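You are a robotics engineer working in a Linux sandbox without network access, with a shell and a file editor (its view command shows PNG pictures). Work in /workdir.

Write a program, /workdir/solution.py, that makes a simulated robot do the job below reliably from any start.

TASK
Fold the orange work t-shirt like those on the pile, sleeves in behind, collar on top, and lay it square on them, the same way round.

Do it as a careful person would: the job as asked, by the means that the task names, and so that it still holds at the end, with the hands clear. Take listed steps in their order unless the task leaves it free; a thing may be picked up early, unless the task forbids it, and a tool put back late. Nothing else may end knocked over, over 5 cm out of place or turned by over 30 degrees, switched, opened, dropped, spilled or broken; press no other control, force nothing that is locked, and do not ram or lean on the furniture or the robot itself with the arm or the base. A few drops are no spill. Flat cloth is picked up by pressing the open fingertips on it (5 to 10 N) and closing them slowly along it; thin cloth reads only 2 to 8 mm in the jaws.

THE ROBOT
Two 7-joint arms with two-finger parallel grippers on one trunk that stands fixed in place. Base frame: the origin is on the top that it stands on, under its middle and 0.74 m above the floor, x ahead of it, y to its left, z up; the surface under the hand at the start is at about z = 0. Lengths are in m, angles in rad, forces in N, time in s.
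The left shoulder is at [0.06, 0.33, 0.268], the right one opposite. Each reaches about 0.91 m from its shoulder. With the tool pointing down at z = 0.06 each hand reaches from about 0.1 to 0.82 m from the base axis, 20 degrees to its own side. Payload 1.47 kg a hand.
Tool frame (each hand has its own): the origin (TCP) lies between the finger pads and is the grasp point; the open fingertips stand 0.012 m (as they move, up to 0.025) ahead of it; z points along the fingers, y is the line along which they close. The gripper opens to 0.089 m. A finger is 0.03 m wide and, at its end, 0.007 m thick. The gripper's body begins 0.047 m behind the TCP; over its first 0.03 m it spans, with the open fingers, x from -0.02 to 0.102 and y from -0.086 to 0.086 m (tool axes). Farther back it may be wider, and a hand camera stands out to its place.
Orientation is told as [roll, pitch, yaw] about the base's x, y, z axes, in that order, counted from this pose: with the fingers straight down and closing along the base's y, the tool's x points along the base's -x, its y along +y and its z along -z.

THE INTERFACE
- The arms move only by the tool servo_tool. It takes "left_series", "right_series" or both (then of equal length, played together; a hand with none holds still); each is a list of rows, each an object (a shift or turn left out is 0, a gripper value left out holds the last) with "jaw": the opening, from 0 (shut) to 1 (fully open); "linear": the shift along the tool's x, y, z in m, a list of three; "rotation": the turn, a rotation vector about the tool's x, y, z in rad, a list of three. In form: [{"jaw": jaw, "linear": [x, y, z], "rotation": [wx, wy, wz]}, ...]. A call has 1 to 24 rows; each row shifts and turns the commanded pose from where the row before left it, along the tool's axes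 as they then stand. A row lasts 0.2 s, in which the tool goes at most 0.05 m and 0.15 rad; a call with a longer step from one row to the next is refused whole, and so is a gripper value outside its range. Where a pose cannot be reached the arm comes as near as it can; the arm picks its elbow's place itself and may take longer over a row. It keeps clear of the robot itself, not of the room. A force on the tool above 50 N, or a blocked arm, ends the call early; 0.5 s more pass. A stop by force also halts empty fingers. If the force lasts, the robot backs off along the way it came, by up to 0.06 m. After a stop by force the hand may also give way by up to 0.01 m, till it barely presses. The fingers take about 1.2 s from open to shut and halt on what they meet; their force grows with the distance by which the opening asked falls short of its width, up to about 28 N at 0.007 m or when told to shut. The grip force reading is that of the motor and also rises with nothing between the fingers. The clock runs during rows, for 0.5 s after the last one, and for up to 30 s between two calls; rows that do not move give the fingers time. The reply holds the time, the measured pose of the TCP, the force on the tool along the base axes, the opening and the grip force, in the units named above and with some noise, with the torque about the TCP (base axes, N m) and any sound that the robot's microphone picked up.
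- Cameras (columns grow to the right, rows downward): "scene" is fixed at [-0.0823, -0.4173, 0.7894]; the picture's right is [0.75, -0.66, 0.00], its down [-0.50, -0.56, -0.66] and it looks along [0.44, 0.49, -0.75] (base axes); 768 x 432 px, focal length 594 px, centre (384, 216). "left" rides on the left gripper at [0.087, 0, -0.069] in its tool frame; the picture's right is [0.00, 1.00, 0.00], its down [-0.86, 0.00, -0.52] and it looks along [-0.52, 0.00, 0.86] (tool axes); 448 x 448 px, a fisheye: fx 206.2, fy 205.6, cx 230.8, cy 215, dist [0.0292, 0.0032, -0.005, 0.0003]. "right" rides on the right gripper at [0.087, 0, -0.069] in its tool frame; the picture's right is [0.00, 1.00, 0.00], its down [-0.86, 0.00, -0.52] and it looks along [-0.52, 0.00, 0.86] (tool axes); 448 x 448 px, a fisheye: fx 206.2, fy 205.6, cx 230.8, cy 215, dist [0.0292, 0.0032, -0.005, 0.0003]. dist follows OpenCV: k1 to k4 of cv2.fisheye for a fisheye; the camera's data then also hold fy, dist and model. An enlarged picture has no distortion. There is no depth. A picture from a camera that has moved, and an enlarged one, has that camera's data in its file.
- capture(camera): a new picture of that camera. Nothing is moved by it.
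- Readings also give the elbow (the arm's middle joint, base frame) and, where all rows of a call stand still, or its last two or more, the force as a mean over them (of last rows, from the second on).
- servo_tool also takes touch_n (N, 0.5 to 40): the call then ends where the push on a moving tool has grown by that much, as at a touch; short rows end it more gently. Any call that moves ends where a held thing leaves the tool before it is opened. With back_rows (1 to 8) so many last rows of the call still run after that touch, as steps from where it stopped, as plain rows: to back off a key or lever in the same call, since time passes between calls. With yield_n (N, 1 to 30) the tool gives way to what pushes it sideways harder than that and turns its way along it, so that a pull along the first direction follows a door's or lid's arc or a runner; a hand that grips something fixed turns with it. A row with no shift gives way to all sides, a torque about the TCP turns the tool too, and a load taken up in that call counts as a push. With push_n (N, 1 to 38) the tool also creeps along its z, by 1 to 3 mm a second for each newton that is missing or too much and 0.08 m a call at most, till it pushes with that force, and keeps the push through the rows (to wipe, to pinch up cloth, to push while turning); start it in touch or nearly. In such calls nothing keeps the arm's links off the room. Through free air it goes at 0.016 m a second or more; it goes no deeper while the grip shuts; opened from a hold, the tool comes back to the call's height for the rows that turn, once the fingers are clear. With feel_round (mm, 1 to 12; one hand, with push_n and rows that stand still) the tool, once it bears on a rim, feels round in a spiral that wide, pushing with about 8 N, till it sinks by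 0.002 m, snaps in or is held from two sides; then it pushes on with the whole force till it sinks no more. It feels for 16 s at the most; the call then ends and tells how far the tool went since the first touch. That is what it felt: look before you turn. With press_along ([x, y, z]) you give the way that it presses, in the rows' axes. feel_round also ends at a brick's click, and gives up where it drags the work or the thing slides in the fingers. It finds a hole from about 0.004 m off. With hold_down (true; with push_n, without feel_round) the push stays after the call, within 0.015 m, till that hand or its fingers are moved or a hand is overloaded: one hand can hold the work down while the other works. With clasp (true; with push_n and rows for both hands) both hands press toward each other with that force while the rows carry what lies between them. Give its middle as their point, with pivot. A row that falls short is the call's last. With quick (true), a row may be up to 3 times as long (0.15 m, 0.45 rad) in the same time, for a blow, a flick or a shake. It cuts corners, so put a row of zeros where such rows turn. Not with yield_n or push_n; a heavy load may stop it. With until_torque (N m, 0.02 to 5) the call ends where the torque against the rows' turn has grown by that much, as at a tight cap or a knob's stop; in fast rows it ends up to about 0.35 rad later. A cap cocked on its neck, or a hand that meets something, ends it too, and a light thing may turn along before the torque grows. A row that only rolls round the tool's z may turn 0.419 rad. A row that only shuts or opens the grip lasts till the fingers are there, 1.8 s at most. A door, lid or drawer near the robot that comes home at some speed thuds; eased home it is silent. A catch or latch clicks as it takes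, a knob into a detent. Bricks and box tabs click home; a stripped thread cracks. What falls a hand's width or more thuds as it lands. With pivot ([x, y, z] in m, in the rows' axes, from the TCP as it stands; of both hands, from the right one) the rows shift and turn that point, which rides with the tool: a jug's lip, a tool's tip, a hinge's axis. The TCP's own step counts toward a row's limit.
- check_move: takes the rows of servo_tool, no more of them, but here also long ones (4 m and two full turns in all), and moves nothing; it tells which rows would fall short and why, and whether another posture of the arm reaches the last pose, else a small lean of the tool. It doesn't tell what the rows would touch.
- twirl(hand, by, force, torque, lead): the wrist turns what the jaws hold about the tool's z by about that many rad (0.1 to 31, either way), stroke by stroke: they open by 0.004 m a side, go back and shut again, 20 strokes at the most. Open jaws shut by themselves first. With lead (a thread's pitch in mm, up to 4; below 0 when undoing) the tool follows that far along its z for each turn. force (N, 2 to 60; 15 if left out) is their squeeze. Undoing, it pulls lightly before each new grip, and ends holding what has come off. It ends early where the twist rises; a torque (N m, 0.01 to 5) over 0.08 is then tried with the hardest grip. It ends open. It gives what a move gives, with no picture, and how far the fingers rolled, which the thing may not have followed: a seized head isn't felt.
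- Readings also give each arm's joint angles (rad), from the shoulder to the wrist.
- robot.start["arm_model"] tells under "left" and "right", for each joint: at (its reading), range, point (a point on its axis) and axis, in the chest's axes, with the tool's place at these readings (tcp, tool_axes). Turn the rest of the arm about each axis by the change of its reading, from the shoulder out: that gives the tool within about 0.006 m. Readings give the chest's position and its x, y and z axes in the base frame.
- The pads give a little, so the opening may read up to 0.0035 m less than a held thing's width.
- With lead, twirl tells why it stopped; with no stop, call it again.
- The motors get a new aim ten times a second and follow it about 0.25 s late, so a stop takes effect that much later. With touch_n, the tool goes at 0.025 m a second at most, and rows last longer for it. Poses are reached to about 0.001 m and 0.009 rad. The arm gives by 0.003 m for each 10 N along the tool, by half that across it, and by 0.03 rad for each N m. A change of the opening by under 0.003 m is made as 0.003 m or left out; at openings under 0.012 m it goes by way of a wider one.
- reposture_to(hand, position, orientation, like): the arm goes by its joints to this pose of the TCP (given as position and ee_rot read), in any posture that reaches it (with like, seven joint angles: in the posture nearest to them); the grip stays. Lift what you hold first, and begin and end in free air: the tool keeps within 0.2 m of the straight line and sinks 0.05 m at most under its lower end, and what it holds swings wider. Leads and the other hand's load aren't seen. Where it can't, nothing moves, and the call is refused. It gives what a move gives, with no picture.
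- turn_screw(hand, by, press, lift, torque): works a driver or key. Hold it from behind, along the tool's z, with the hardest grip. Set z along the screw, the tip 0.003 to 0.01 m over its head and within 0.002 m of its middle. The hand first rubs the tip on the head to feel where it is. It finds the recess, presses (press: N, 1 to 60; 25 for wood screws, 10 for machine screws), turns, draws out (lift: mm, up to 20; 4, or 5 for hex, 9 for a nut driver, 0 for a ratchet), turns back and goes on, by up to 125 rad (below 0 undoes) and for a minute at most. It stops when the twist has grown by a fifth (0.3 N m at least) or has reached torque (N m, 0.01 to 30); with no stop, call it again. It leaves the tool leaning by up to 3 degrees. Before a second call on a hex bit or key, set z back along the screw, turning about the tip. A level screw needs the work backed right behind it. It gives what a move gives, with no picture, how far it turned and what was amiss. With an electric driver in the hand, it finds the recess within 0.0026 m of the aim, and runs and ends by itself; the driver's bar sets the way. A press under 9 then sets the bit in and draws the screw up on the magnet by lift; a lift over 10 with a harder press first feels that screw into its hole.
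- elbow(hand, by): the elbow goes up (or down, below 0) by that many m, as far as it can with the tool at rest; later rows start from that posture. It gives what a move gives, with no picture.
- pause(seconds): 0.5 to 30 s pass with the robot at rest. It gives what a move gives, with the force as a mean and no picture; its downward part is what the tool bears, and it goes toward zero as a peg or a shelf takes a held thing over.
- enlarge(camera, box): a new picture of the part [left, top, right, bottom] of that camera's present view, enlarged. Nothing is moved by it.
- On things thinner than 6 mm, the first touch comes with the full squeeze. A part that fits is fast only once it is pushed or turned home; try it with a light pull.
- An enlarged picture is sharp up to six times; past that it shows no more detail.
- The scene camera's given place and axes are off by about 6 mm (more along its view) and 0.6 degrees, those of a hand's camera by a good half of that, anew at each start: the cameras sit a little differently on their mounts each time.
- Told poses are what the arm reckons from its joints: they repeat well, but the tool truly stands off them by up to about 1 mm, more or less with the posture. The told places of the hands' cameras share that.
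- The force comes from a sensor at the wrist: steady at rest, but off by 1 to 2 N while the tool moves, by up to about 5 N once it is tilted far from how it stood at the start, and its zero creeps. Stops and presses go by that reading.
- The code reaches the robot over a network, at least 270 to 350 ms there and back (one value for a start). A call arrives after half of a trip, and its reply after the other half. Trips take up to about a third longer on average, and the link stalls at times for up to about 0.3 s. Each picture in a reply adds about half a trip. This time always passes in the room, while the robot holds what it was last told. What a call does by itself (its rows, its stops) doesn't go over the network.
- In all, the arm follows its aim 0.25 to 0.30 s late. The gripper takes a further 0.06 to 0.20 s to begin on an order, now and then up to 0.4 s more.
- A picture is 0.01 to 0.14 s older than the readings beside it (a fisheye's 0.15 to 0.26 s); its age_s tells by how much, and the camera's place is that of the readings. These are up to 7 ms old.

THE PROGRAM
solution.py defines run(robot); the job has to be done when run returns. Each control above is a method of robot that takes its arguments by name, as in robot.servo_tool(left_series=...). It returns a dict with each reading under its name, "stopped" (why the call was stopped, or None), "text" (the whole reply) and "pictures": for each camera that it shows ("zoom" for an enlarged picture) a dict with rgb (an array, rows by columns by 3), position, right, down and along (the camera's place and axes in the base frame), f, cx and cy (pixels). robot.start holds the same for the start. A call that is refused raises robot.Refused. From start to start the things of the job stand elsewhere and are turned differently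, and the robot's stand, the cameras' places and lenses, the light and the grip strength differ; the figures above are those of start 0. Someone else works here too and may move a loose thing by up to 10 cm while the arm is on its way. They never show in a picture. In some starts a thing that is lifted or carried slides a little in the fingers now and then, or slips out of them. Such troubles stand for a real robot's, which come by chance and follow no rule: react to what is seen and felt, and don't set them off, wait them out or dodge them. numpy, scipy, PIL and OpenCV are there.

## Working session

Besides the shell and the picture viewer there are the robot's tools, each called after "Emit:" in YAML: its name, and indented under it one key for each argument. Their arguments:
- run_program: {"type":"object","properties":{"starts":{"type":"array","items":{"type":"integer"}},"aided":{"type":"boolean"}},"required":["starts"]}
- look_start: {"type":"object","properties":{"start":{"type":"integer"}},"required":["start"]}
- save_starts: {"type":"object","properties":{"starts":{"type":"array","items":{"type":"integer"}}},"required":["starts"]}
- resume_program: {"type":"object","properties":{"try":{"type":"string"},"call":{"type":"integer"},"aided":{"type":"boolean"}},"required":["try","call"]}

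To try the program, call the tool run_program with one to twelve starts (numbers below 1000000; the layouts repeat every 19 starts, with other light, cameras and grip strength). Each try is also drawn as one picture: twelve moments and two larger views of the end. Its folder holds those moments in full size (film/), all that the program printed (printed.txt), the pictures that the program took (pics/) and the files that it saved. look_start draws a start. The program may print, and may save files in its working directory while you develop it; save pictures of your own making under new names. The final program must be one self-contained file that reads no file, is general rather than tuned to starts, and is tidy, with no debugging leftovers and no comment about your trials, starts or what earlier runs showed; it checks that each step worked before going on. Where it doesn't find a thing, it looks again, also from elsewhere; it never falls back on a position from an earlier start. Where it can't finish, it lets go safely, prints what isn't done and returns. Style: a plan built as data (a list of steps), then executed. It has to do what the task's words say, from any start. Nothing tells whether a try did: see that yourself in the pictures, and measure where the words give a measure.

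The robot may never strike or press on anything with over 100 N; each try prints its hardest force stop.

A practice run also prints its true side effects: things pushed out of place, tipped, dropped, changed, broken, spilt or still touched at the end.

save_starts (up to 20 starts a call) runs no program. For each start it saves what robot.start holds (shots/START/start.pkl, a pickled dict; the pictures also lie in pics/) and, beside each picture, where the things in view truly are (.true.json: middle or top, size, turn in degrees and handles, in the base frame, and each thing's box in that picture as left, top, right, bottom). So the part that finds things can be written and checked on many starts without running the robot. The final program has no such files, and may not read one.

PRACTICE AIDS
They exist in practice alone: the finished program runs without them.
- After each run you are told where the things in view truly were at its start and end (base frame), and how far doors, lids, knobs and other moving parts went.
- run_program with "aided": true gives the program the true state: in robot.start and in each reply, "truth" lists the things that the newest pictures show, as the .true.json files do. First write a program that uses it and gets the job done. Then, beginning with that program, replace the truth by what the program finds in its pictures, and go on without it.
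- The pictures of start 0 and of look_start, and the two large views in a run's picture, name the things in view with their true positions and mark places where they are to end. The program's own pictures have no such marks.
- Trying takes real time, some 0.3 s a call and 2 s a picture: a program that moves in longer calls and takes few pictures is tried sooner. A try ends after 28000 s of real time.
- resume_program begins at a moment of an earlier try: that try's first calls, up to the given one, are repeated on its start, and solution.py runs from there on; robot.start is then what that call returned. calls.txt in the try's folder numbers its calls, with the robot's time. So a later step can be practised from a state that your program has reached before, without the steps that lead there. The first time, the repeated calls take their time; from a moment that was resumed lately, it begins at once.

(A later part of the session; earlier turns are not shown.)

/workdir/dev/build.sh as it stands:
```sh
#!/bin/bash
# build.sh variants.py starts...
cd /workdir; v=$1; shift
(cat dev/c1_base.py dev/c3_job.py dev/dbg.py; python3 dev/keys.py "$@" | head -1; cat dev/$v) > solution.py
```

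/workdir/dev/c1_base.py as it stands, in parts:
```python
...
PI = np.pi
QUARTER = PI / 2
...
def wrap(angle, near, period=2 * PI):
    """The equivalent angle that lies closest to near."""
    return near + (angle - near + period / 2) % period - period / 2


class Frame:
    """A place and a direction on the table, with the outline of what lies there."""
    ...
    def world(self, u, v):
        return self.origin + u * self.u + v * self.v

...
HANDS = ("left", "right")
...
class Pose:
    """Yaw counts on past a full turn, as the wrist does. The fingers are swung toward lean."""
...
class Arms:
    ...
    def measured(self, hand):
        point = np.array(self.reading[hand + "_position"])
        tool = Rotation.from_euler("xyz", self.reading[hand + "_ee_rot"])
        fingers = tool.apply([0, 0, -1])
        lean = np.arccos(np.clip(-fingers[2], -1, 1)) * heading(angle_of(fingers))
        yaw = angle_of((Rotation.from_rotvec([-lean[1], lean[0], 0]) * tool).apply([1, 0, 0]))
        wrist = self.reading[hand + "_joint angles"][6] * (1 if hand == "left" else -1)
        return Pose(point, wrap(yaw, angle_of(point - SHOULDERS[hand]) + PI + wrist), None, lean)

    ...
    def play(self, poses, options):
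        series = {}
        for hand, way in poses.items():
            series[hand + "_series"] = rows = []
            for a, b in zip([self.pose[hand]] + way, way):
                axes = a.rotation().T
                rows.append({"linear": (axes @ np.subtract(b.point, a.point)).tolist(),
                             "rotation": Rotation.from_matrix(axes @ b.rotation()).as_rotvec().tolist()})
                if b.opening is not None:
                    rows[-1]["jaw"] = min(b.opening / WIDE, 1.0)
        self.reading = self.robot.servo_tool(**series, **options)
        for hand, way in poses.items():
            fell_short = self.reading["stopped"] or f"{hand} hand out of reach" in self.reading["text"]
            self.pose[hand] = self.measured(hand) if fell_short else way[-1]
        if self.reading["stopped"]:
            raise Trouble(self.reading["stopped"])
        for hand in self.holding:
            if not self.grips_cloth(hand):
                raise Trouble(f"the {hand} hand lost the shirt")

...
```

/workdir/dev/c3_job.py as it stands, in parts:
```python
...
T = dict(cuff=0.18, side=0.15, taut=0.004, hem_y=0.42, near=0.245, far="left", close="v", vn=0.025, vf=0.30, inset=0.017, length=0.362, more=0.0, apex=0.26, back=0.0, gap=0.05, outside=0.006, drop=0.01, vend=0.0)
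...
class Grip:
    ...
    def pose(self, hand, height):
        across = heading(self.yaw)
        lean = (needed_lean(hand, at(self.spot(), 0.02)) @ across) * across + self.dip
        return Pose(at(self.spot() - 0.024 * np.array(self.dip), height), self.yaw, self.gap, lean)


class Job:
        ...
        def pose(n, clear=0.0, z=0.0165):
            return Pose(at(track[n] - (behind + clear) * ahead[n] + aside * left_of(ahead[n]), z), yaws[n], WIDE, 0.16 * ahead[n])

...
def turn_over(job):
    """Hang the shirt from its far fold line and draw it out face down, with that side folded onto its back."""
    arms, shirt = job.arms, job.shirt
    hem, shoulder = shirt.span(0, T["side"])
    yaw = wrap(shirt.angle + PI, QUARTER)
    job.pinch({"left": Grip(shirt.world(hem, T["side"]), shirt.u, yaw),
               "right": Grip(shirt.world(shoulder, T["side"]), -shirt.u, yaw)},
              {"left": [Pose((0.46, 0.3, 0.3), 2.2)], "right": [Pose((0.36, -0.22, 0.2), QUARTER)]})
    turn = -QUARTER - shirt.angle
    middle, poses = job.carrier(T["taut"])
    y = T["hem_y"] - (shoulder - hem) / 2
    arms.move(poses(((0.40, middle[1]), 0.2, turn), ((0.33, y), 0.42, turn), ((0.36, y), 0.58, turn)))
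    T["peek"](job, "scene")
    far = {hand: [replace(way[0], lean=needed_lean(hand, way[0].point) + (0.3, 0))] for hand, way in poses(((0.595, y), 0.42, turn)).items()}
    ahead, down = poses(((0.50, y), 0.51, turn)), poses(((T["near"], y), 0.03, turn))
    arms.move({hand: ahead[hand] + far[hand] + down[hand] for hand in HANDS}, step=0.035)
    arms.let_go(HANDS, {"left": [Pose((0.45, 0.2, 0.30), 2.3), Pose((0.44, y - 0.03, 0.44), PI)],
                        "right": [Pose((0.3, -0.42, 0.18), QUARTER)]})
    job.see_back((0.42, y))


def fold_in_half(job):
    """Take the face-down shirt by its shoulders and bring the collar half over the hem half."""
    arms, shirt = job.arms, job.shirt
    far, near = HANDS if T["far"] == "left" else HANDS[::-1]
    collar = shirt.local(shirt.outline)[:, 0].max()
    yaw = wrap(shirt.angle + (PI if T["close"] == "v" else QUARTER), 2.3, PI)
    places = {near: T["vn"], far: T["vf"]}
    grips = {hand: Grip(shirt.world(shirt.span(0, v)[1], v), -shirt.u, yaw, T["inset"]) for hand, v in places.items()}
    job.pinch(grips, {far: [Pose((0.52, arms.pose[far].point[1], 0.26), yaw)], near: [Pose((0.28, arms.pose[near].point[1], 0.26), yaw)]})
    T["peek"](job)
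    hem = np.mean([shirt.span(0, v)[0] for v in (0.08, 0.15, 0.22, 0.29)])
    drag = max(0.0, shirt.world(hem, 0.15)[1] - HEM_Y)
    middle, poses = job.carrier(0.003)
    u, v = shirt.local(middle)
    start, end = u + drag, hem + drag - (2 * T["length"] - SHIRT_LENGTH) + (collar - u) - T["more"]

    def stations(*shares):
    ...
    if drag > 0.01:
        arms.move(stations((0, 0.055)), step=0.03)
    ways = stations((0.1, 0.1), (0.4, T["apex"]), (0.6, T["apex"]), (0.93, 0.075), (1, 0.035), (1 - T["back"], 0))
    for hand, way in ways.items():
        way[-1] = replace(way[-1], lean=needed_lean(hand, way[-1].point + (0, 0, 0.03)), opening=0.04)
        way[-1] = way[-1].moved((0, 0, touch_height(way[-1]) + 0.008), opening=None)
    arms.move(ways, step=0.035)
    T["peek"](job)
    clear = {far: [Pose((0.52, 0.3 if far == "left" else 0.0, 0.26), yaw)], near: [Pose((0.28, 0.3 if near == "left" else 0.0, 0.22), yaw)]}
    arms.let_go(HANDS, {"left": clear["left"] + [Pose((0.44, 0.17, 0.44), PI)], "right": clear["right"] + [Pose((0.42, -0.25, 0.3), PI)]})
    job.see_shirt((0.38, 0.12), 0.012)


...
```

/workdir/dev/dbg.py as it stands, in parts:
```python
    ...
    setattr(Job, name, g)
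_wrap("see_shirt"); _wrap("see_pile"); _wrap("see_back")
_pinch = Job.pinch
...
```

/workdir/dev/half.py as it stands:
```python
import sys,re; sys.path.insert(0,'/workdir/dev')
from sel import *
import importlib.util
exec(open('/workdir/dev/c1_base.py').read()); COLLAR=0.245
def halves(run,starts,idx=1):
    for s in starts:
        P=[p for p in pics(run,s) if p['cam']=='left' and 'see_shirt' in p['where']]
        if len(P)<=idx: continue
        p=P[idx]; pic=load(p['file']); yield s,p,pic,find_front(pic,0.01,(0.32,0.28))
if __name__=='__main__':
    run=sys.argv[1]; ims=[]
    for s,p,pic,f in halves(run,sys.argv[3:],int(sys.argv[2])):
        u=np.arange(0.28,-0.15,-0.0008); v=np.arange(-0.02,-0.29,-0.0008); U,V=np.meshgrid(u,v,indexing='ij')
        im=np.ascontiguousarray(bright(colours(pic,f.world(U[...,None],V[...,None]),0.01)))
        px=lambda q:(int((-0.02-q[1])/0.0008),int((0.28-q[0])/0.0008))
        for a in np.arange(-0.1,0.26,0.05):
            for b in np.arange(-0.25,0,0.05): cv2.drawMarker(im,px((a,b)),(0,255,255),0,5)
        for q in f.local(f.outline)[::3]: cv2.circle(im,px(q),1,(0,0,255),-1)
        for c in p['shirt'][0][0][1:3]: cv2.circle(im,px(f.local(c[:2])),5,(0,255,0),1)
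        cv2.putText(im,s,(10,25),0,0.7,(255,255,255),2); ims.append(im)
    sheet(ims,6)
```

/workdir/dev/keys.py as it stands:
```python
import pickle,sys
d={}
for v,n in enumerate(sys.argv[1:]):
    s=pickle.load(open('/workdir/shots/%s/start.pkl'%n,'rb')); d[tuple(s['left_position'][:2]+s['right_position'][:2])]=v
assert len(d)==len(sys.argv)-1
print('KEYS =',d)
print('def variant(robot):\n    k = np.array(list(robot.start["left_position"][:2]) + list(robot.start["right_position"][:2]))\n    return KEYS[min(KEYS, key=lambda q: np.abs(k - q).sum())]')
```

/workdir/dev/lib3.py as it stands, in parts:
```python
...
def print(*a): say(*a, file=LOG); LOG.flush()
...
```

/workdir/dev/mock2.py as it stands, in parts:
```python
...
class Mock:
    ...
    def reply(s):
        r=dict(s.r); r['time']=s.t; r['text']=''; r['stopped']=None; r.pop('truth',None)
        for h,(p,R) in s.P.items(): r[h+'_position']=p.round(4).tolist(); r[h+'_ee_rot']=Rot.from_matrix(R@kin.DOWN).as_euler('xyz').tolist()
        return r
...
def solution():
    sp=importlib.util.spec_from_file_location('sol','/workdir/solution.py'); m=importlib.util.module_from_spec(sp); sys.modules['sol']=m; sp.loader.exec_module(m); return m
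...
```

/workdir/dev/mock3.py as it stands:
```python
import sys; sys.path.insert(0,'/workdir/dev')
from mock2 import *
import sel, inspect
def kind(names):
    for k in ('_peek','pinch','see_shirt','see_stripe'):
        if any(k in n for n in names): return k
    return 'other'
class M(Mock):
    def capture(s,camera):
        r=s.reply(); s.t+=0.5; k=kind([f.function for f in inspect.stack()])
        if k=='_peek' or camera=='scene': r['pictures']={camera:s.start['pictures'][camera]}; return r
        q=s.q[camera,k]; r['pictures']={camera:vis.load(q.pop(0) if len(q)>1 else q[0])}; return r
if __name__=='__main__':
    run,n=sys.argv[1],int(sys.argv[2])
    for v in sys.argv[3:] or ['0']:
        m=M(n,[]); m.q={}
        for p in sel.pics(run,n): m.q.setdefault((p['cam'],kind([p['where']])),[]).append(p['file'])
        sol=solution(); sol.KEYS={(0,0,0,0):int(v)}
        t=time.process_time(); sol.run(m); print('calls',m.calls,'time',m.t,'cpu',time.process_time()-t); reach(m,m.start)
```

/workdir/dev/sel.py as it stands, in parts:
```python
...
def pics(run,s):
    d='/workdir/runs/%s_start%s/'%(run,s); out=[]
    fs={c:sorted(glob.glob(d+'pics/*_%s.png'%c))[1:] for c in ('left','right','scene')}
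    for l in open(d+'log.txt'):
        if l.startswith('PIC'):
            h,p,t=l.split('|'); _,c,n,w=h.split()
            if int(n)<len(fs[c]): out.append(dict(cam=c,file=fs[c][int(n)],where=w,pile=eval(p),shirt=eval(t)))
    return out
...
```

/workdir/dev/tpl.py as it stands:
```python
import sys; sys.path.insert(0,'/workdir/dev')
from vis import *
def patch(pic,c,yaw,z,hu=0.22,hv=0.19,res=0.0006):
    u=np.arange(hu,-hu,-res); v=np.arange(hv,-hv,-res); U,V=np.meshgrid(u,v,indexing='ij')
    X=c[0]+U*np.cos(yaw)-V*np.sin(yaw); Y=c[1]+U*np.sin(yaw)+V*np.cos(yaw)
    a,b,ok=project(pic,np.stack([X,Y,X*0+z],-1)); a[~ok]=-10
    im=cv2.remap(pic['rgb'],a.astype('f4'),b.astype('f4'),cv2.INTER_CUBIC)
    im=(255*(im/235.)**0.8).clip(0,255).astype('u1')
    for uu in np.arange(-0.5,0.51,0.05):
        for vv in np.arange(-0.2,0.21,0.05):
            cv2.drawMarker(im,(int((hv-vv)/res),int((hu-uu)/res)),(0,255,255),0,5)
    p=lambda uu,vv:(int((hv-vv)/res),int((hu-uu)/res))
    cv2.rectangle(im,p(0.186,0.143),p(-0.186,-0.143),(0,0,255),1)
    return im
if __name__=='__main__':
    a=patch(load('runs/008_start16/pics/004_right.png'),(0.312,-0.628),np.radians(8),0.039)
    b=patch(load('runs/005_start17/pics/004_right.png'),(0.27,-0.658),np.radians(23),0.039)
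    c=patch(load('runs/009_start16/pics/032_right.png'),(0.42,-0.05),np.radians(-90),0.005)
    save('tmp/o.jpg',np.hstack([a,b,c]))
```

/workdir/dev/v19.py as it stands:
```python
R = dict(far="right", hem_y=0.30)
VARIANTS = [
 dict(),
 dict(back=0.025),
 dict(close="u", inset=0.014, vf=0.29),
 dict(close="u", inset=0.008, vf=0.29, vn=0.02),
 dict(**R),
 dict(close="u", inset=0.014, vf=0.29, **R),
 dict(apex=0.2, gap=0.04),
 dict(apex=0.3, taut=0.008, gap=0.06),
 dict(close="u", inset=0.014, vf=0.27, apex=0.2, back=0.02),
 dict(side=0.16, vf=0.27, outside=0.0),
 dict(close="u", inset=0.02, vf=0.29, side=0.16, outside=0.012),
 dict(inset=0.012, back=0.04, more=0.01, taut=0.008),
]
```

```bash
cd /workdir; cat > dev/mock4.py <<'EOF'
# geometry-only mock: stage 1 from a recorded run, later views synthetic
import sys; sys.path.insert(0,'/workdir/dev')
from mock3 import *
def poly(sol,origin,angle,pts):
    f=sol.Frame(origin,angle); P=np.array([f.world(*p) for p in pts+pts[:1]])
    run=np.r_[0,np.cumsum(np.linalg.norm(np.diff(P,axis=0),axis=1))]; t=np.arange(0,run[-1],0.002)
    f.outline=np.stack([np.interp(t,run,P[:,k]) for k in (0,1)],1); return f
def reach2(m):
    arms={h:kin.Arm(h,m.start) for h in ('left','right')}; q={h:np.array(m.start[h+'_joint angles']) for h in arms}; bad={}
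    offs=[(0.125,0,-0.07),(0,0.086,-0.06),(0,-0.086,-0.06),(0.102,0.03,-0.05),(0.102,-0.03,-0.05),(0,0,0),(0,0,-0.15),(0,0,-0.27)]
    for c,P in m.trace:
        pts={h:np.array([p+R@np.array(o) for o in offs]) for h,(p,R) in P.items()}
        gap=np.linalg.norm(pts['left'][:,None]-pts['right'][None],axis=2).min()
        for h,(p,R) in P.items():
            q[h],e=arms[h].ik(p,R,q[h]); far=pts[h][:,0].max()
            if e>0.003 or far>0.648 or abs(q[h][6])>2.95 or gap<0.1: bad.setdefault((c,m.names[c],h),[]).append((p.round(2).tolist(),round(e,3),round(far,3),round(q[h][6],1),round(gap,2)))
    for k,v in bad.items(): print('  REACH',k,len(v),max(v,key=lambda t:t[1]+t[2]+abs(t[3])/100-t[4]/10))
class M4(M):
    def servo_tool(s,**k):
        s.names[s.calls]='/'.join(f.function for f in inspect.stack() if 'solution' in f.filename and f.function not in('servo_tool','play','move','run','_p','g'))
        return super().servo_tool(**k)
    def capture(s,camera):
        if (camera,kind([f.function for f in inspect.stack()])) in s.q and not any(f.function=='see_back' for f in inspect.stack()): return super().capture(camera)
        r=s.reply(); r['pictures']={camera:s.start['pictures'][camera]}; return r
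if __name__=='__main__':
    run,n='017',5
    for v in sys.argv[1:] or ['0']:
        m=M4(n,[]); m.q={}; m.names={}
        for p in sel.pics(run,n): m.q.setdefault((p['cam'],kind([p['where']])),[]).append(p['file'])
        sol=solution(); sol.KEYS={(0,0,0,0):int(v)}; sol.share_of_cloth=lambda *a,**k:0.5
        sol.find_back=lambda pic,near:poly(sol,(sol.T['near'],sol.T['hem_y']-0.31),-np.pi/2,[(-0.31,0),(0.335,0),(0.36,0.065),(0.34,0.14),(0.36,0.215),(0.3,0.36),(0.15,0.38),(-0.31,0.38)])
        ff=sol.find_front
        def front(pic,h,near,within=0.2):
            if h==0.012: return poly(sol,(0.385,0.125),np.pi/2,[(-0.117,0.14),(-0.117,-0.24),(0.19,-0.24),(0.245,-0.07),(0.225,0),(0.245,0.07),(0.22,0.14)])
            return ff(pic,h,near,within)
        sol.find_front=front
        sol.run(m); print('calls',m.calls,'time',m.t); reach2(m)
EOF
python3 dev/mock4.py 0 2 4 5 2>&1 | cut -c1-200
```

```text
variant 0 {}
calls 57 time 193.74999999999994
  REACH (17, 'turn_over', 'left') 1 ([0.6, 0.41, 0.42], np.float64(0.0), np.float64(0.655), np.float64(-1.7), np.float64(0.48))
  REACH (17, 'turn_over', 'right') 1 ([0.6, -0.19, 0.42], np.float64(0.0), np.float64(0.652), np.float64(1.9), np.float64(0.48))
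  REACH (22, 'fold_in_half', 'left') 2 ([0.55, -0.3, 0.05], np.float64(0.0), np.float64(0.617), np.float64(-0.5), np.float64(0.1))
  REACH (22, 'fold_in_half', 'right') 2 ([0.27, -0.32, 0.05], np.float64(0.0), np.float64(0.359), np.float64(1.5), np.float64(0.1))
  REACH (23, 'fold_in_half', 'left') 2 ([0.55, -0.27, 0.09], np.float64(0.0), np.float64(0.619), np.float64(-0.5), np.float64(0.1))
  REACH (23, 'fold_in_half', 'right') 2 ([0.27, -0.32, 0.07], np.float64(0.0), np.float64(0.359), np.float64(1.5), np.float64(0.1))
  REACH (24, 'fold_in_half', 'right') 10 ([0.27, 0.15, 0.18], np.float64(0.0), np.float64(0.353), np.float64(3.1), np.float64(0.11))
  REACH (25, 'let_go/fold_in_half', 'right') 7 ([0.27, 0.28, 0.14], np.float64(0.0), np.float64(0.355), np.float64(3.0), np.float64(0.12))
variant 2 {'close': 'u', 'inset': 0.014, 'vf': 0.29}
calls 57 time 192.94999999999993
  REACH (17, 'turn_over', 'left') 1 ([0.6, 0.41, 0.42], np.float64(0.0), np.float64(0.655), np.float64(-1.7), np.float64(0.48))
  REACH (17, 'turn_over', 'right') 1 ([0.6, -0.19, 0.42], np.float64(0.0), np.float64(0.652), np.float64(1.9), np.float64(0.48))
  REACH (19, 'pinch/fold_in_half', 'left') 7 ([0.53, -0.17, 0.16], np.float64(0.0), np.float64(0.654), np.float64(0.9), np.float64(0.13))
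  REACH (20, 'pinch/fold_in_half', 'left') 5 ([0.54, -0.21, 0.06], np.float64(0.0), np.float64(0.655), np.float64(1.0), np.float64(0.15))
  REACH (21, 'pinch/fold_in_half', 'left') 8 ([0.54, -0.21, 0.02], np.float64(0.0), np.float64(0.655), np.float64(1.0), np.float64(0.15))
  REACH (22, 'fold_in_half', 'left') 2 ([0.54, -0.23, 0.05], np.float64(0.0), np.float64(0.652), np.float64(1.0), np.float64(0.15))
  REACH (23, 'fold_in_half', 'left') 12 ([0.54, -0.06, 0.26], np.float64(0.0), np.float64(0.663), np.float64(0.8), np.float64(0.16))
  REACH (24, 'fold_in_half', 'left') 13 ([0.54, 0.08, 0.26], np.float64(0.0), np.float64(0.663), np.float64(0.5), np.float64(0.16))
  REACH (25, 'let_go/fold_in_half', 'left') 10 ([0.54, 0.35, 0.03], np.float64(0.0), np.float64(0.663), np.float64(0.0), np.float64(0.16))
variant 4 {'far': 'right', 'hem_y': 0.3}
calls 56 time 192.49999999999994
  REACH (17, 'turn_over', 'left') 1 ([0.6, 0.29, 0.42], np.float64(0.0), np.float64(0.656), np.float64(-1.5), np.float64(0.48))
  REACH (17, 'turn_over', 'right') 1 ([0.6, -0.31, 0.42], np.float64(0.0), np.float64(0.656), np.float64(1.6), np.float64(0.48))
  REACH (23, 'fold_in_half', 'left') 8 ([0.27, 0.32, 0.04], np.float64(0.0), np.float64(0.359), np.float64(-1.5), np.float64(0.09))
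  REACH (23, 'fold_in_half', 'right') 8 ([0.55, 0.2, 0.16], np.float64(0.0), np.float64(0.624), np.float64(2.5), np.float64(0.1))
  REACH (24, 'let_go/fold_in_half', 'left') 5 ([0.27, 0.32, 0.14], np.float64(0.0), np.float64(0.36), np.float64(-1.5), np.float64(0.09))
  REACH (24, 'let_go/fold_in_half', 'right') 5 ([0.55, 0.34, 0.04], np.float64(0.0), np.float64(0.608), np.float64(2.7), np.float64(0.09))
variant 5 {'close': 'u', 'inset': 0.014, 'vf': 0.29, 'far': 'right', 'hem_y': 0.3}
calls 56 time 191.69999999999993
  REACH (17, 'turn_over', 'left') 1 ([0.6, 0.29, 0.42], np.float64(0.0), np.float64(0.656), np.float64(-1.5), np.float64(0.48))
  REACH (17, 'turn_over', 'right') 1 ([0.6, -0.31, 0.42], np.float64(0.0), np.float64(0.656), np.float64(1.6), np.float64(0.48))
  REACH (19, 'pinch/fold_in_half', 'right') 9 ([0.54, -0.33, 0.14], np.float64(0.0), np.float64(0.66), np.float64(-0.0), np.float64(0.16))
  REACH (20, 'pinch/fold_in_half', 'right') 5 ([0.54, -0.33, 0.04], np.float64(0.0), np.float64(0.66), np.float64(-0.1), np.float64(0.16))
  REACH (21, 'pinch/fold_in_half', 'right') 8 ([0.54, -0.33, 0.02], np.float64(0.0), np.float64(0.66), np.float64(-0.1), np.float64(0.16))
  REACH (22, 'fold_in_half', 'right') 14 ([0.54, 0.04, 0.26], np.float64(0.0), np.float64(0.663), np.float64(0.7), np.float64(0.16))
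  REACH (23, 'fold_in_half', 'right') 7 ([0.54, 0.08, 0.26], np.float64(0.0), np.float64(0.663), np.float64(0.7), np.float64(0.16))
```

```bash
cd /workdir; python3 - <<'EOF'
s=open('dev/c3_job.py').read()
s=s.replace('''    yaw = wrap(shirt.angle + (PI if T["close"] == "v" else QUARTER), 2.3, PI)
''','''    yaw = {hand: wrap(shirt.angle + (PI if T["close"] == "v" else QUARTER), about, PI) for hand, about in zip(HANDS, (2.3, 3.9))}
''')
s=s.replace('-shirt.u, yaw, T["inset"])','-shirt.u, yaw[hand], T["inset"])')
s=s.replace('{far: [Pose((0.52, arms.pose[far].point[1], 0.26), yaw)], near: [Pose((0.28, arms.pose[near].point[1], 0.26), yaw)]}','{far: [Pose((0.52, arms.pose[far].point[1], 0.26), yaw[far])], near: [Pose((0.28, arms.pose[near].point[1], 0.26), yaw[near])]}')
s=s.replace('0.26), yaw)], near: [Pose((0.28, 0.3 if near == "left" else 0.0, 0.22), yaw)]}','0.26), yaw[far])], near: [Pose((0.28, 0.3 if near == "left" else 0.0, 0.22), yaw[near])]}')
s=s.replace("+ (0.3, 0))]","+ (0.4, 0))]")
s=s.replace('"right": [Pose((0.3, -0.42, 0.18), QUARTER)]})\n    job.see_back','"right": [Pose((0.32, -0.42, 0.2), 2.3)]})\n    job.see_back')
open('dev/c3_job.py','w').write(s)
EOF
dev/build.sh v19.py 4 5 8 10 11 13 7 18 2 9 3 17; python3 dev/mock4.py 0 4 2>&1 | cut -c1-200
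```

```text
variant 0 {}
calls 58 time 195.79999999999995
  REACH (23, 'fold_in_half', 'left') 2 ([0.55, -0.3, 0.05], np.float64(0.0), np.float64(0.617), np.float64(-0.5), np.float64(0.1))
  REACH (23, 'fold_in_half', 'right') 2 ([0.27, -0.34, 0.06], np.float64(0.0), np.float64(0.359), np.float64(-1.2), np.float64(0.1))
  REACH (24, 'fold_in_half', 'left') 2 ([0.55, -0.27, 0.09], np.float64(0.0), np.float64(0.619), np.float64(-0.5), np.float64(0.1))
  REACH (24, 'fold_in_half', 'right') 2 ([0.27, -0.32, 0.07], np.float64(0.0), np.float64(0.359), np.float64(-1.1), np.float64(0.1))
variant 4 {'far': 'right', 'hem_y': 0.3}
calls 57 time 194.54999999999995
  REACH (24, 'fold_in_half', 'left') 8 ([0.27, 0.32, 0.04], np.float64(0.0), np.float64(0.359), np.float64(-1.5), np.float64(0.09))
  REACH (24, 'fold_in_half', 'right') 8 ([0.55, 0.2, 0.16], np.float64(0.0), np.float64(0.624), np.float64(-0.9), np.float64(0.1))
  REACH (25, 'let_go/fold_in_half', 'left') 5 ([0.27, 0.32, 0.14], np.float64(0.0), np.float64(0.36), np.float64(-1.5), np.float64(0.09))
  REACH (25, 'let_go/fold_in_half', 'right') 5 ([0.55, 0.34, 0.04], np.float64(0.0), np.float64(0.608), np.float64(-0.8), np.float64(0.09))
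```

Emit:
run_program:
  starts: [4,5,8,10,11,13,7,18,2,9,3,17]
  aided: true

```text
start 4: the program ran to its end; ended at 231 s after 89 calls; force stops 0; side effects: none; picture: runs/019_start4/film.png
truly, at the start (base frame, m): orange work t-shirt middle [0.234, -0.158, 0.017], its own corners (two of the hem, then the upper outer ends) [[0.352, 0.109, 0.002], [0.011, -0.198, 0.002], [0.466, -0.305, 0.002], [0.227, -0.079, 0.07]], the middle of its top edge [0.284, -0.196, 0.04], 35% lying open; folded orange t-shirt middle [0.304, -0.689, 0.029], turned -82.0 degrees; folded orange t-shirt middle [0.307, -0.677, 0.009], turned -84.0 degrees
truly, at the end (base frame, m): orange work t-shirt middle [0.279, -0.704, 0.049], its own corners (two of the hem, then the upper outer ends) [[0.363, -0.638, 0.048], [0.323, -0.717, 0.045], [0.348, -0.674, 0.043], [0.391, -0.71, 0.05]], the middle of its top edge [0.483, -0.69, 0.041], 33% lying open; folded orange t-shirt middle [0.307, -0.681, 0.029], turned -83.0 degrees; folded orange t-shirt middle [0.311, -0.675, 0.009], turned -84.0 degrees
variant 0 {}

start 5: the program ran to its end; ended at 239 s after 90 calls; force stops 0; side effects: none; picture: runs/019_start5/film.png
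truly, at the start (base frame, m): orange work t-shirt middle [0.246, -0.171, 0.017], its own corners (two of the hem, then the upper outer ends) [[0.383, 0.087, 0.002], [0.02, -0.194, 0.002], [0.466, -0.334, 0.002], [0.245, -0.091, 0.07]], the middle of its top edge [0.293, -0.212, 0.04], 35% lying open; folded orange t-shirt middle [0.307, -0.7, 0.029], turned -91.0 degrees; folded orange t-shirt middle [0.312, -0.698, 0.009], turned -94.0 degrees
truly, at the end (base frame, m): orange work t-shirt middle [0.274, -0.72, 0.052], its own corners (two of the hem, then the upper outer ends) [[0.368, -0.685, 0.05], [0.325, -0.751, 0.045], [0.386, -0.691, 0.04], [0.307, -0.7, 0.054]], the middle of its top edge [0.358, -0.712, 0.069], 27% lying open; folded orange t-shirt middle [0.306, -0.699, 0.029], turned -91.0 degrees; folded orange t-shirt middle [0.31, -0.703, 0.009], turned -92.0 degrees
variant 1 {'back': 0.025}

start 8: the program ran to its end; ended at 101 s after 37 calls; force stops 0; side effects: shirt is still touched; picture: runs/019_start8/film.png
truly, at the start (base frame, m): orange work t-shirt middle [0.237, -0.145, 0.017], its own corners (two of the hem, then the upper outer ends) [[0.363, 0.118, 0.002], [0.013, -0.178, 0.002], [0.464, -0.298, 0.002], [0.233, -0.065, 0.07]], the middle of its top edge [0.286, -0.184, 0.04], 35% lying open
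truly, at the end (base frame, m): orange work t-shirt middle [0.458, -0.065, 0.01], its own corners (two of the hem, then the upper outer ends) [[0.386, 0.295, 0.004], [0.622, 0.249, 0.002], [0.427, -0.221, 0.001], [0.45, -0.247, 0.016]], the middle of its top edge [0.425, -0.325, 0.034], 61% lying open; folded orange t-shirt middle [0.25, -0.678, 0.009], turned -108.0 degrees; folded orange t-shirt middle [0.247, -0.686, 0.029], turned -105.0 degrees
variant 2 {'close': 'u', 'inset': 0.014, 'vf': 0.29}
Not done: fold it in half (stopped in row 3 (right hand): the held thing left the tool; the commanded pose is now the measured one)

start 10: the program ran to its end; ended at 95 s after 31 calls; force stops 0; side effects: none; picture: runs/019_start10/film.png
truly, at the start (base frame, m): orange work t-shirt middle [0.233, -0.147, 0.017], its own corners (two of the hem, then the upper outer ends) [[0.355, 0.118, 0.002], [0.009, -0.183, 0.002], [0.462, -0.297, 0.002], [0.228, -0.067, 0.07]], the middle of its top edge [0.283, -0.185, 0.04], 35% lying open; folded orange t-shirt middle [0.166, -0.571, 0.029], turned -92.0 degrees; folded orange t-shirt middle [0.171, -0.57, 0.009], turned -95.0 degrees
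truly, at the end (base frame, m): orange work t-shirt middle [0.433, 0.049, 0.008], its own corners (two of the hem, then the upper outer ends) [[0.345, 0.404, 0.004], [0.6, 0.358, 0.006], [0.426, -0.107, 0.001], [0.425, -0.127, 0.011]], the middle of its top edge [0.4, -0.241, 0.002], 67% lying open; folded orange t-shirt middle [0.171, -0.57, 0.009], turned -95.0 degrees; folded orange t-shirt middle [0.166, -0.571, 0.029], turned -92.0 degrees
variant 3 {'close': 'u', 'inset': 0.008, 'vf': 0.29, 'vn': 0.02}
Not done: fold it in half (the shirt's edge is no longer where it was)

start 11: the program crashed; ended at 96 s after 39 calls; force stops 0; side effects: shirt is still touched; picture: runs/019_start11/film.png
truly, at the start (base frame, m): orange work t-shirt middle [0.217, -0.156, 0.017], its own corners (two of the hem, then the upper outer ends) [[0.43, 0.044, 0.002], [-0.003, -0.107, 0.002], [0.374, -0.381, 0.002], [0.242, -0.08, 0.07]], the middle of its top edge [0.249, -0.21, 0.04], 35% lying open; folded orange t-shirt middle [0.184, -0.664, 0.029], turned -97.0 degrees; folded orange t-shirt middle [0.188, -0.664, 0.009], turned -100.0 degrees
truly, at the end (base frame, m): orange work t-shirt middle [0.405, -0.012, 0.036], its own corners (two of the hem, then the upper outer ends) [[0.34, 0.303, 0.019], [0.603, 0.313, 0.002], [0.476, -0.158, 0.017], [0.38, -0.122, 0.015]], the middle of its top edge [0.376, -0.17, 0.162], 49% lying open
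variant 4 {'far': 'right', 'hem_y': 0.3}
Traceback (most recent call last):
  File "solution.py", line 717, in run
    _run(Spy(robot))
    ~~~~^^^^^^^^^^^^
  File "solution.py", line 666, in run
    step(job)
    ~~~~^^^^^
  File "solution.py", line 571, in fold_in_half
    arms.move(ways, step=0.035)
    ~~~~~~~~~^^^^^^^^^^^^^^^^^^
  File "solution.py", line 294, in move
    self.play({hand: [rows[hand][k] for k in part] for hand in ways}, options)
    ~~~~~~~~~^^^^^^^^^^^^^^^^^^^^^^^^^^^^^^^^^^^^^^^^^^^^^^^^^^^^^^^^^^^^^^^^^
  File "solution.py", line 321, in play
    self.reading = self.robot.servo_tool(**series, **options)
                   ~~~~~~~~~~~~~~~~~~~~~^^^^^^^^^^^^^^^^^^^^^
  File "solution.py", line 683, in servo_tool
    r = s.robot.servo_tool(**k)
Refused: row 1 steps farther than a row can; nothing moved

start 13: the program ran to its end; ended at 100 s after 33 calls; force stops 0; side effects: shirt is still touched; picture: runs/019_start13/film.png
truly, at the start (base frame, m): orange work t-shirt middle [0.231, -0.15, 0.017], its own corners (two of the hem, then the upper outer ends) [[0.35, 0.117, 0.002], [0.008, -0.188, 0.002], [0.462, -0.298, 0.002], [0.225, -0.07, 0.07]], the middle of its top edge [0.281, -0.187, 0.04], 35% lying open; folded orange t-shirt middle [0.298, -0.676, 0.029], turned -108.0 degrees; folded orange t-shirt middle [0.301, -0.664, 0.009], turned -111.0 degrees
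truly, at the end (base frame, m): orange work t-shirt middle [0.407, -0.06, 0.006], its own corners (two of the hem, then the upper outer ends) [[0.337, 0.3, 0.008], [0.605, 0.308, 0.002], [0.444, -0.222, 0.001], [0.427, -0.261, 0.012]], the middle of its top edge [0.401, -0.362, 0.007], 66% lying open; folded orange t-shirt middle [0.301, -0.664, 0.009], turned -111.0 degrees; folded orange t-shirt middle [0.298, -0.676, 0.029], turned -108.0 degrees
variant 5 {'close': 'u', 'inset': 0.014, 'vf': 0.29, 'far': 'right', 'hem_y': 0.3}
Not done: fold it in half (the left hand caught no cloth)

start 7: the program ran to its end; ended at 260 s after 96 calls; force stops 0; side effects: none; picture: runs/019_start7/film.png
truly, at the start (base frame, m): orange work t-shirt middle [0.192, -0.135, 0.017], its own corners (two of the hem, then the upper outer ends) [[0.311, 0.132, 0.002], [-0.031, -0.174, 0.002], [0.423, -0.282, 0.002], [0.186, -0.055, 0.07]], the middle of its top edge [0.242, -0.172, 0.04], 35% lying open; folded orange t-shirt middle [0.229, -0.594, 0.029], turned -82.0 degrees; folded orange t-shirt middle [0.231, -0.582, 0.009], turned -85.0 degrees
truly, at the end (base frame, m): orange work t-shirt middle [0.185, -0.608, 0.048], its own corners (two of the hem, then the upper outer ends) [[0.02, -0.617, 0.003], [0.067, -0.541, 0.041], [0.312, -0.517, 0.04], [0.317, -0.617, 0.044]], the middle of its top edge [0.434, -0.586, 0.027], 33% lying open; folded orange t-shirt middle [0.236, -0.59, 0.029], turned -82.0 degrees; folded orange t-shirt middle [0.245, -0.586, 0.009], turned -82.0 degrees
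variant 6 {'apex': 0.2, 'gap': 0.04}

start 18: the program ran to its end; ended at 250 s after 97 calls; force stops 0; side effects: none; picture: runs/019_start18/film.png
truly, at the start (base frame, m): orange work t-shirt middle [0.218, -0.139, 0.017], its own corners (two of the hem, then the upper outer ends) [[0.374, 0.108, 0.002], [-0.008, -0.146, 0.002], [0.426, -0.318, 0.002], [0.223, -0.06, 0.07]], the middle of its top edge [0.262, -0.183, 0.04], 35% lying open; folded orange t-shirt middle [0.204, -0.596, 0.029], turned -92.0 degrees; folded orange t-shirt middle [0.21, -0.596, 0.009], turned -95.0 degrees
truly, at the end (base frame, m): orange work t-shirt middle [0.194, -0.6, 0.054], its own corners (two of the hem, then the upper outer ends) [[0.28, -0.542, 0.043], [0.246, -0.567, 0.047], [0.268, -0.593, 0.04], [0.276, -0.601, 0.057]], the middle of its top edge [0.264, -0.59, 0.074], 29% lying open; folded orange t-shirt middle [0.209, -0.595, 0.029], turned -91.0 degrees; folded orange t-shirt middle [0.218, -0.599, 0.009], turned -93.0 degrees
variant 7 {'apex': 0.3, 'taut': 0.008, 'gap': 0.06}

start 2: the program ran to its end; ended at 122 s after 48 calls; force stops 0; side effects: none; picture: runs/019_start2/film.png
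truly, at the start (base frame, m): orange work t-shirt middle [0.257, -0.159, 0.017], its own corners (two of the hem, then the upper outer ends) [[0.384, 0.104, 0.002], [0.033, -0.191, 0.002], [0.483, -0.314, 0.002], [0.253, -0.079, 0.07]], the middle of its top edge [0.306, -0.198, 0.04], 35% lying open; folded orange t-shirt middle [0.212, -0.626, 0.029], turned -95.0 degrees; folded orange t-shirt middle [0.217, -0.629, 0.009], turned -98.0 degrees
truly, at the end (base frame, m): orange work t-shirt middle [0.423, 0.151, 0.011], its own corners (two of the hem, then the upper outer ends) [[0.383, 0.299, 0.008], [0.656, 0.282, 0.002], [0.408, 0.133, 0.013], [0.333, 0.105, 0.018]], the middle of its top edge [0.401, 0.357, 0.002], 37% lying open
variant 8 {'close': 'u', 'inset': 0.014, 'vf': 0.27, 'apex': 0.2, 'back': 0.02}
Not done: fold it in half (the shirt's front was not found)

start 9: the program ran to its end; ended at 253 s after 96 calls; force stops 0; side effects: none; picture: runs/019_start9/film.png
truly, at the start (base frame, m): orange work t-shirt middle [0.23, -0.151, 0.017], its own corners (two of the hem, then the upper outer ends) [[0.351, 0.115, 0.002], [0.007, -0.188, 0.002], [0.46, -0.3, 0.002], [0.224, -0.071, 0.07]], the middle of its top edge [0.28, -0.189, 0.04], 35% lying open; folded orange t-shirt middle [0.264, -0.691, 0.029], turned -84.0 degrees; folded orange t-shirt middle [0.267, -0.681, 0.009], turned -86.0 degrees
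truly, at the end (base frame, m): orange work t-shirt middle [0.216, -0.725, 0.046], its own corners (two of the hem, then the upper outer ends) [[0.152, -0.809, 0.058], [0.042, -0.698, 0.007], [0.317, -0.636, 0.04], [0.357, -0.701, 0.052]], the middle of its top edge [0.458, -0.718, 0.041], 34% lying open; folded orange t-shirt middle [0.27, -0.687, 0.029], turned -84.0 degrees; folded orange t-shirt middle [0.277, -0.683, 0.009], turned -85.0 degrees
variant 9 {'side': 0.16, 'vf': 0.27, 'outside': 0.0}

start 3: the program ran to its end; ended at 241 s after 95 calls; force stops 0; side effects: none; picture: runs/019_start3/film.png
truly, at the start (base frame, m): orange work t-shirt middle [0.227, -0.158, 0.017], its own corners (two of the hem, then the upper outer ends) [[0.46, 0.019, 0.002], [0.013, -0.084, 0.002], [0.359, -0.398, 0.002], [0.26, -0.085, 0.07]], the middle of its top edge [0.253, -0.215, 0.04], 35% lying open; folded orange t-shirt middle [0.208, -0.585, 0.029], turned -95.0 degrees; folded orange t-shirt middle [0.213, -0.588, 0.009], turned -97.0 degrees
truly, at the end (base frame, m): orange work t-shirt middle [0.206, -0.589, 0.053], its own corners (two of the hem, then the upper outer ends) [[0.34, -0.569, 0.05], [0.328, -0.597, 0.045], [0.307, -0.542, 0.04], [0.164, -0.483, 0.049]], the middle of its top edge [0.399, -0.623, 0.048], 28% lying open; folded orange t-shirt middle [0.214, -0.586, 0.029], turned -94.0 degrees; folded orange t-shirt middle [0.222, -0.592, 0.009], turned -95.0 degrees
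variant 10 {'close': 'u', 'inset': 0.02, 'vf': 0.29, 'side': 0.16, 'outside': 0.012}

start 17: the program ran to its end; ended at 259 s after 95 calls; force stops 0; side effects: none; picture: runs/019_start17/film.png
truly, at the start (base frame, m): orange work t-shirt middle [0.234, -0.155, 0.017], its own corners (two of the hem, then the upper outer ends) [[0.426, 0.065, 0.002], [0.009, -0.126, 0.002], [0.411, -0.364, 0.002], [0.251, -0.077, 0.07]], the middle of its top edge [0.27, -0.205, 0.04], 35% lying open; folded orange t-shirt middle [0.27, -0.658, 0.029], turned -67.0 degrees; folded orange t-shirt middle [0.269, -0.66, 0.009], turned -70.0 degrees
truly, at the end (base frame, m): orange work t-shirt middle [0.25, -0.682, 0.051], its own corners (two of the hem, then the upper outer ends) [[0.325, -0.615, 0.057], [0.313, -0.678, 0.045], [0.347, -0.611, 0.04], [0.197, -0.626, 0.048]], the middle of its top edge [0.446, -0.624, 0.041], 32% lying open; folded orange t-shirt middle [0.268, -0.654, 0.029], turned -71.0 degrees; folded orange t-shirt middle [0.274, -0.656, 0.009], turned -74.0 degrees
variant 11 {'inset': 0.012, 'back': 0.04, 'more': 0.01, 'taut': 0.008}
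```

```bash
cd /workdir; S="4 5 8 10 11 13 7 18 2 9 3 17"; python3 dev/sel.py top:0.1,0.72,-0.45,0.5,0.0019 019 4 left see_back 0 $S; cp tmp/o.jpg tmp/o1.jpg;  python3 dev/sel.py top:0.15,0.72,-0.15,0.47,0.0013 019 4 left "see_shirt" 1 $S; cp tmp/o.jpg tmp/o2.jpg; python3 dev/view.py stack 019; cp tmp/o.jpg tmp/o3.jpg
```

```text
(no output)
```

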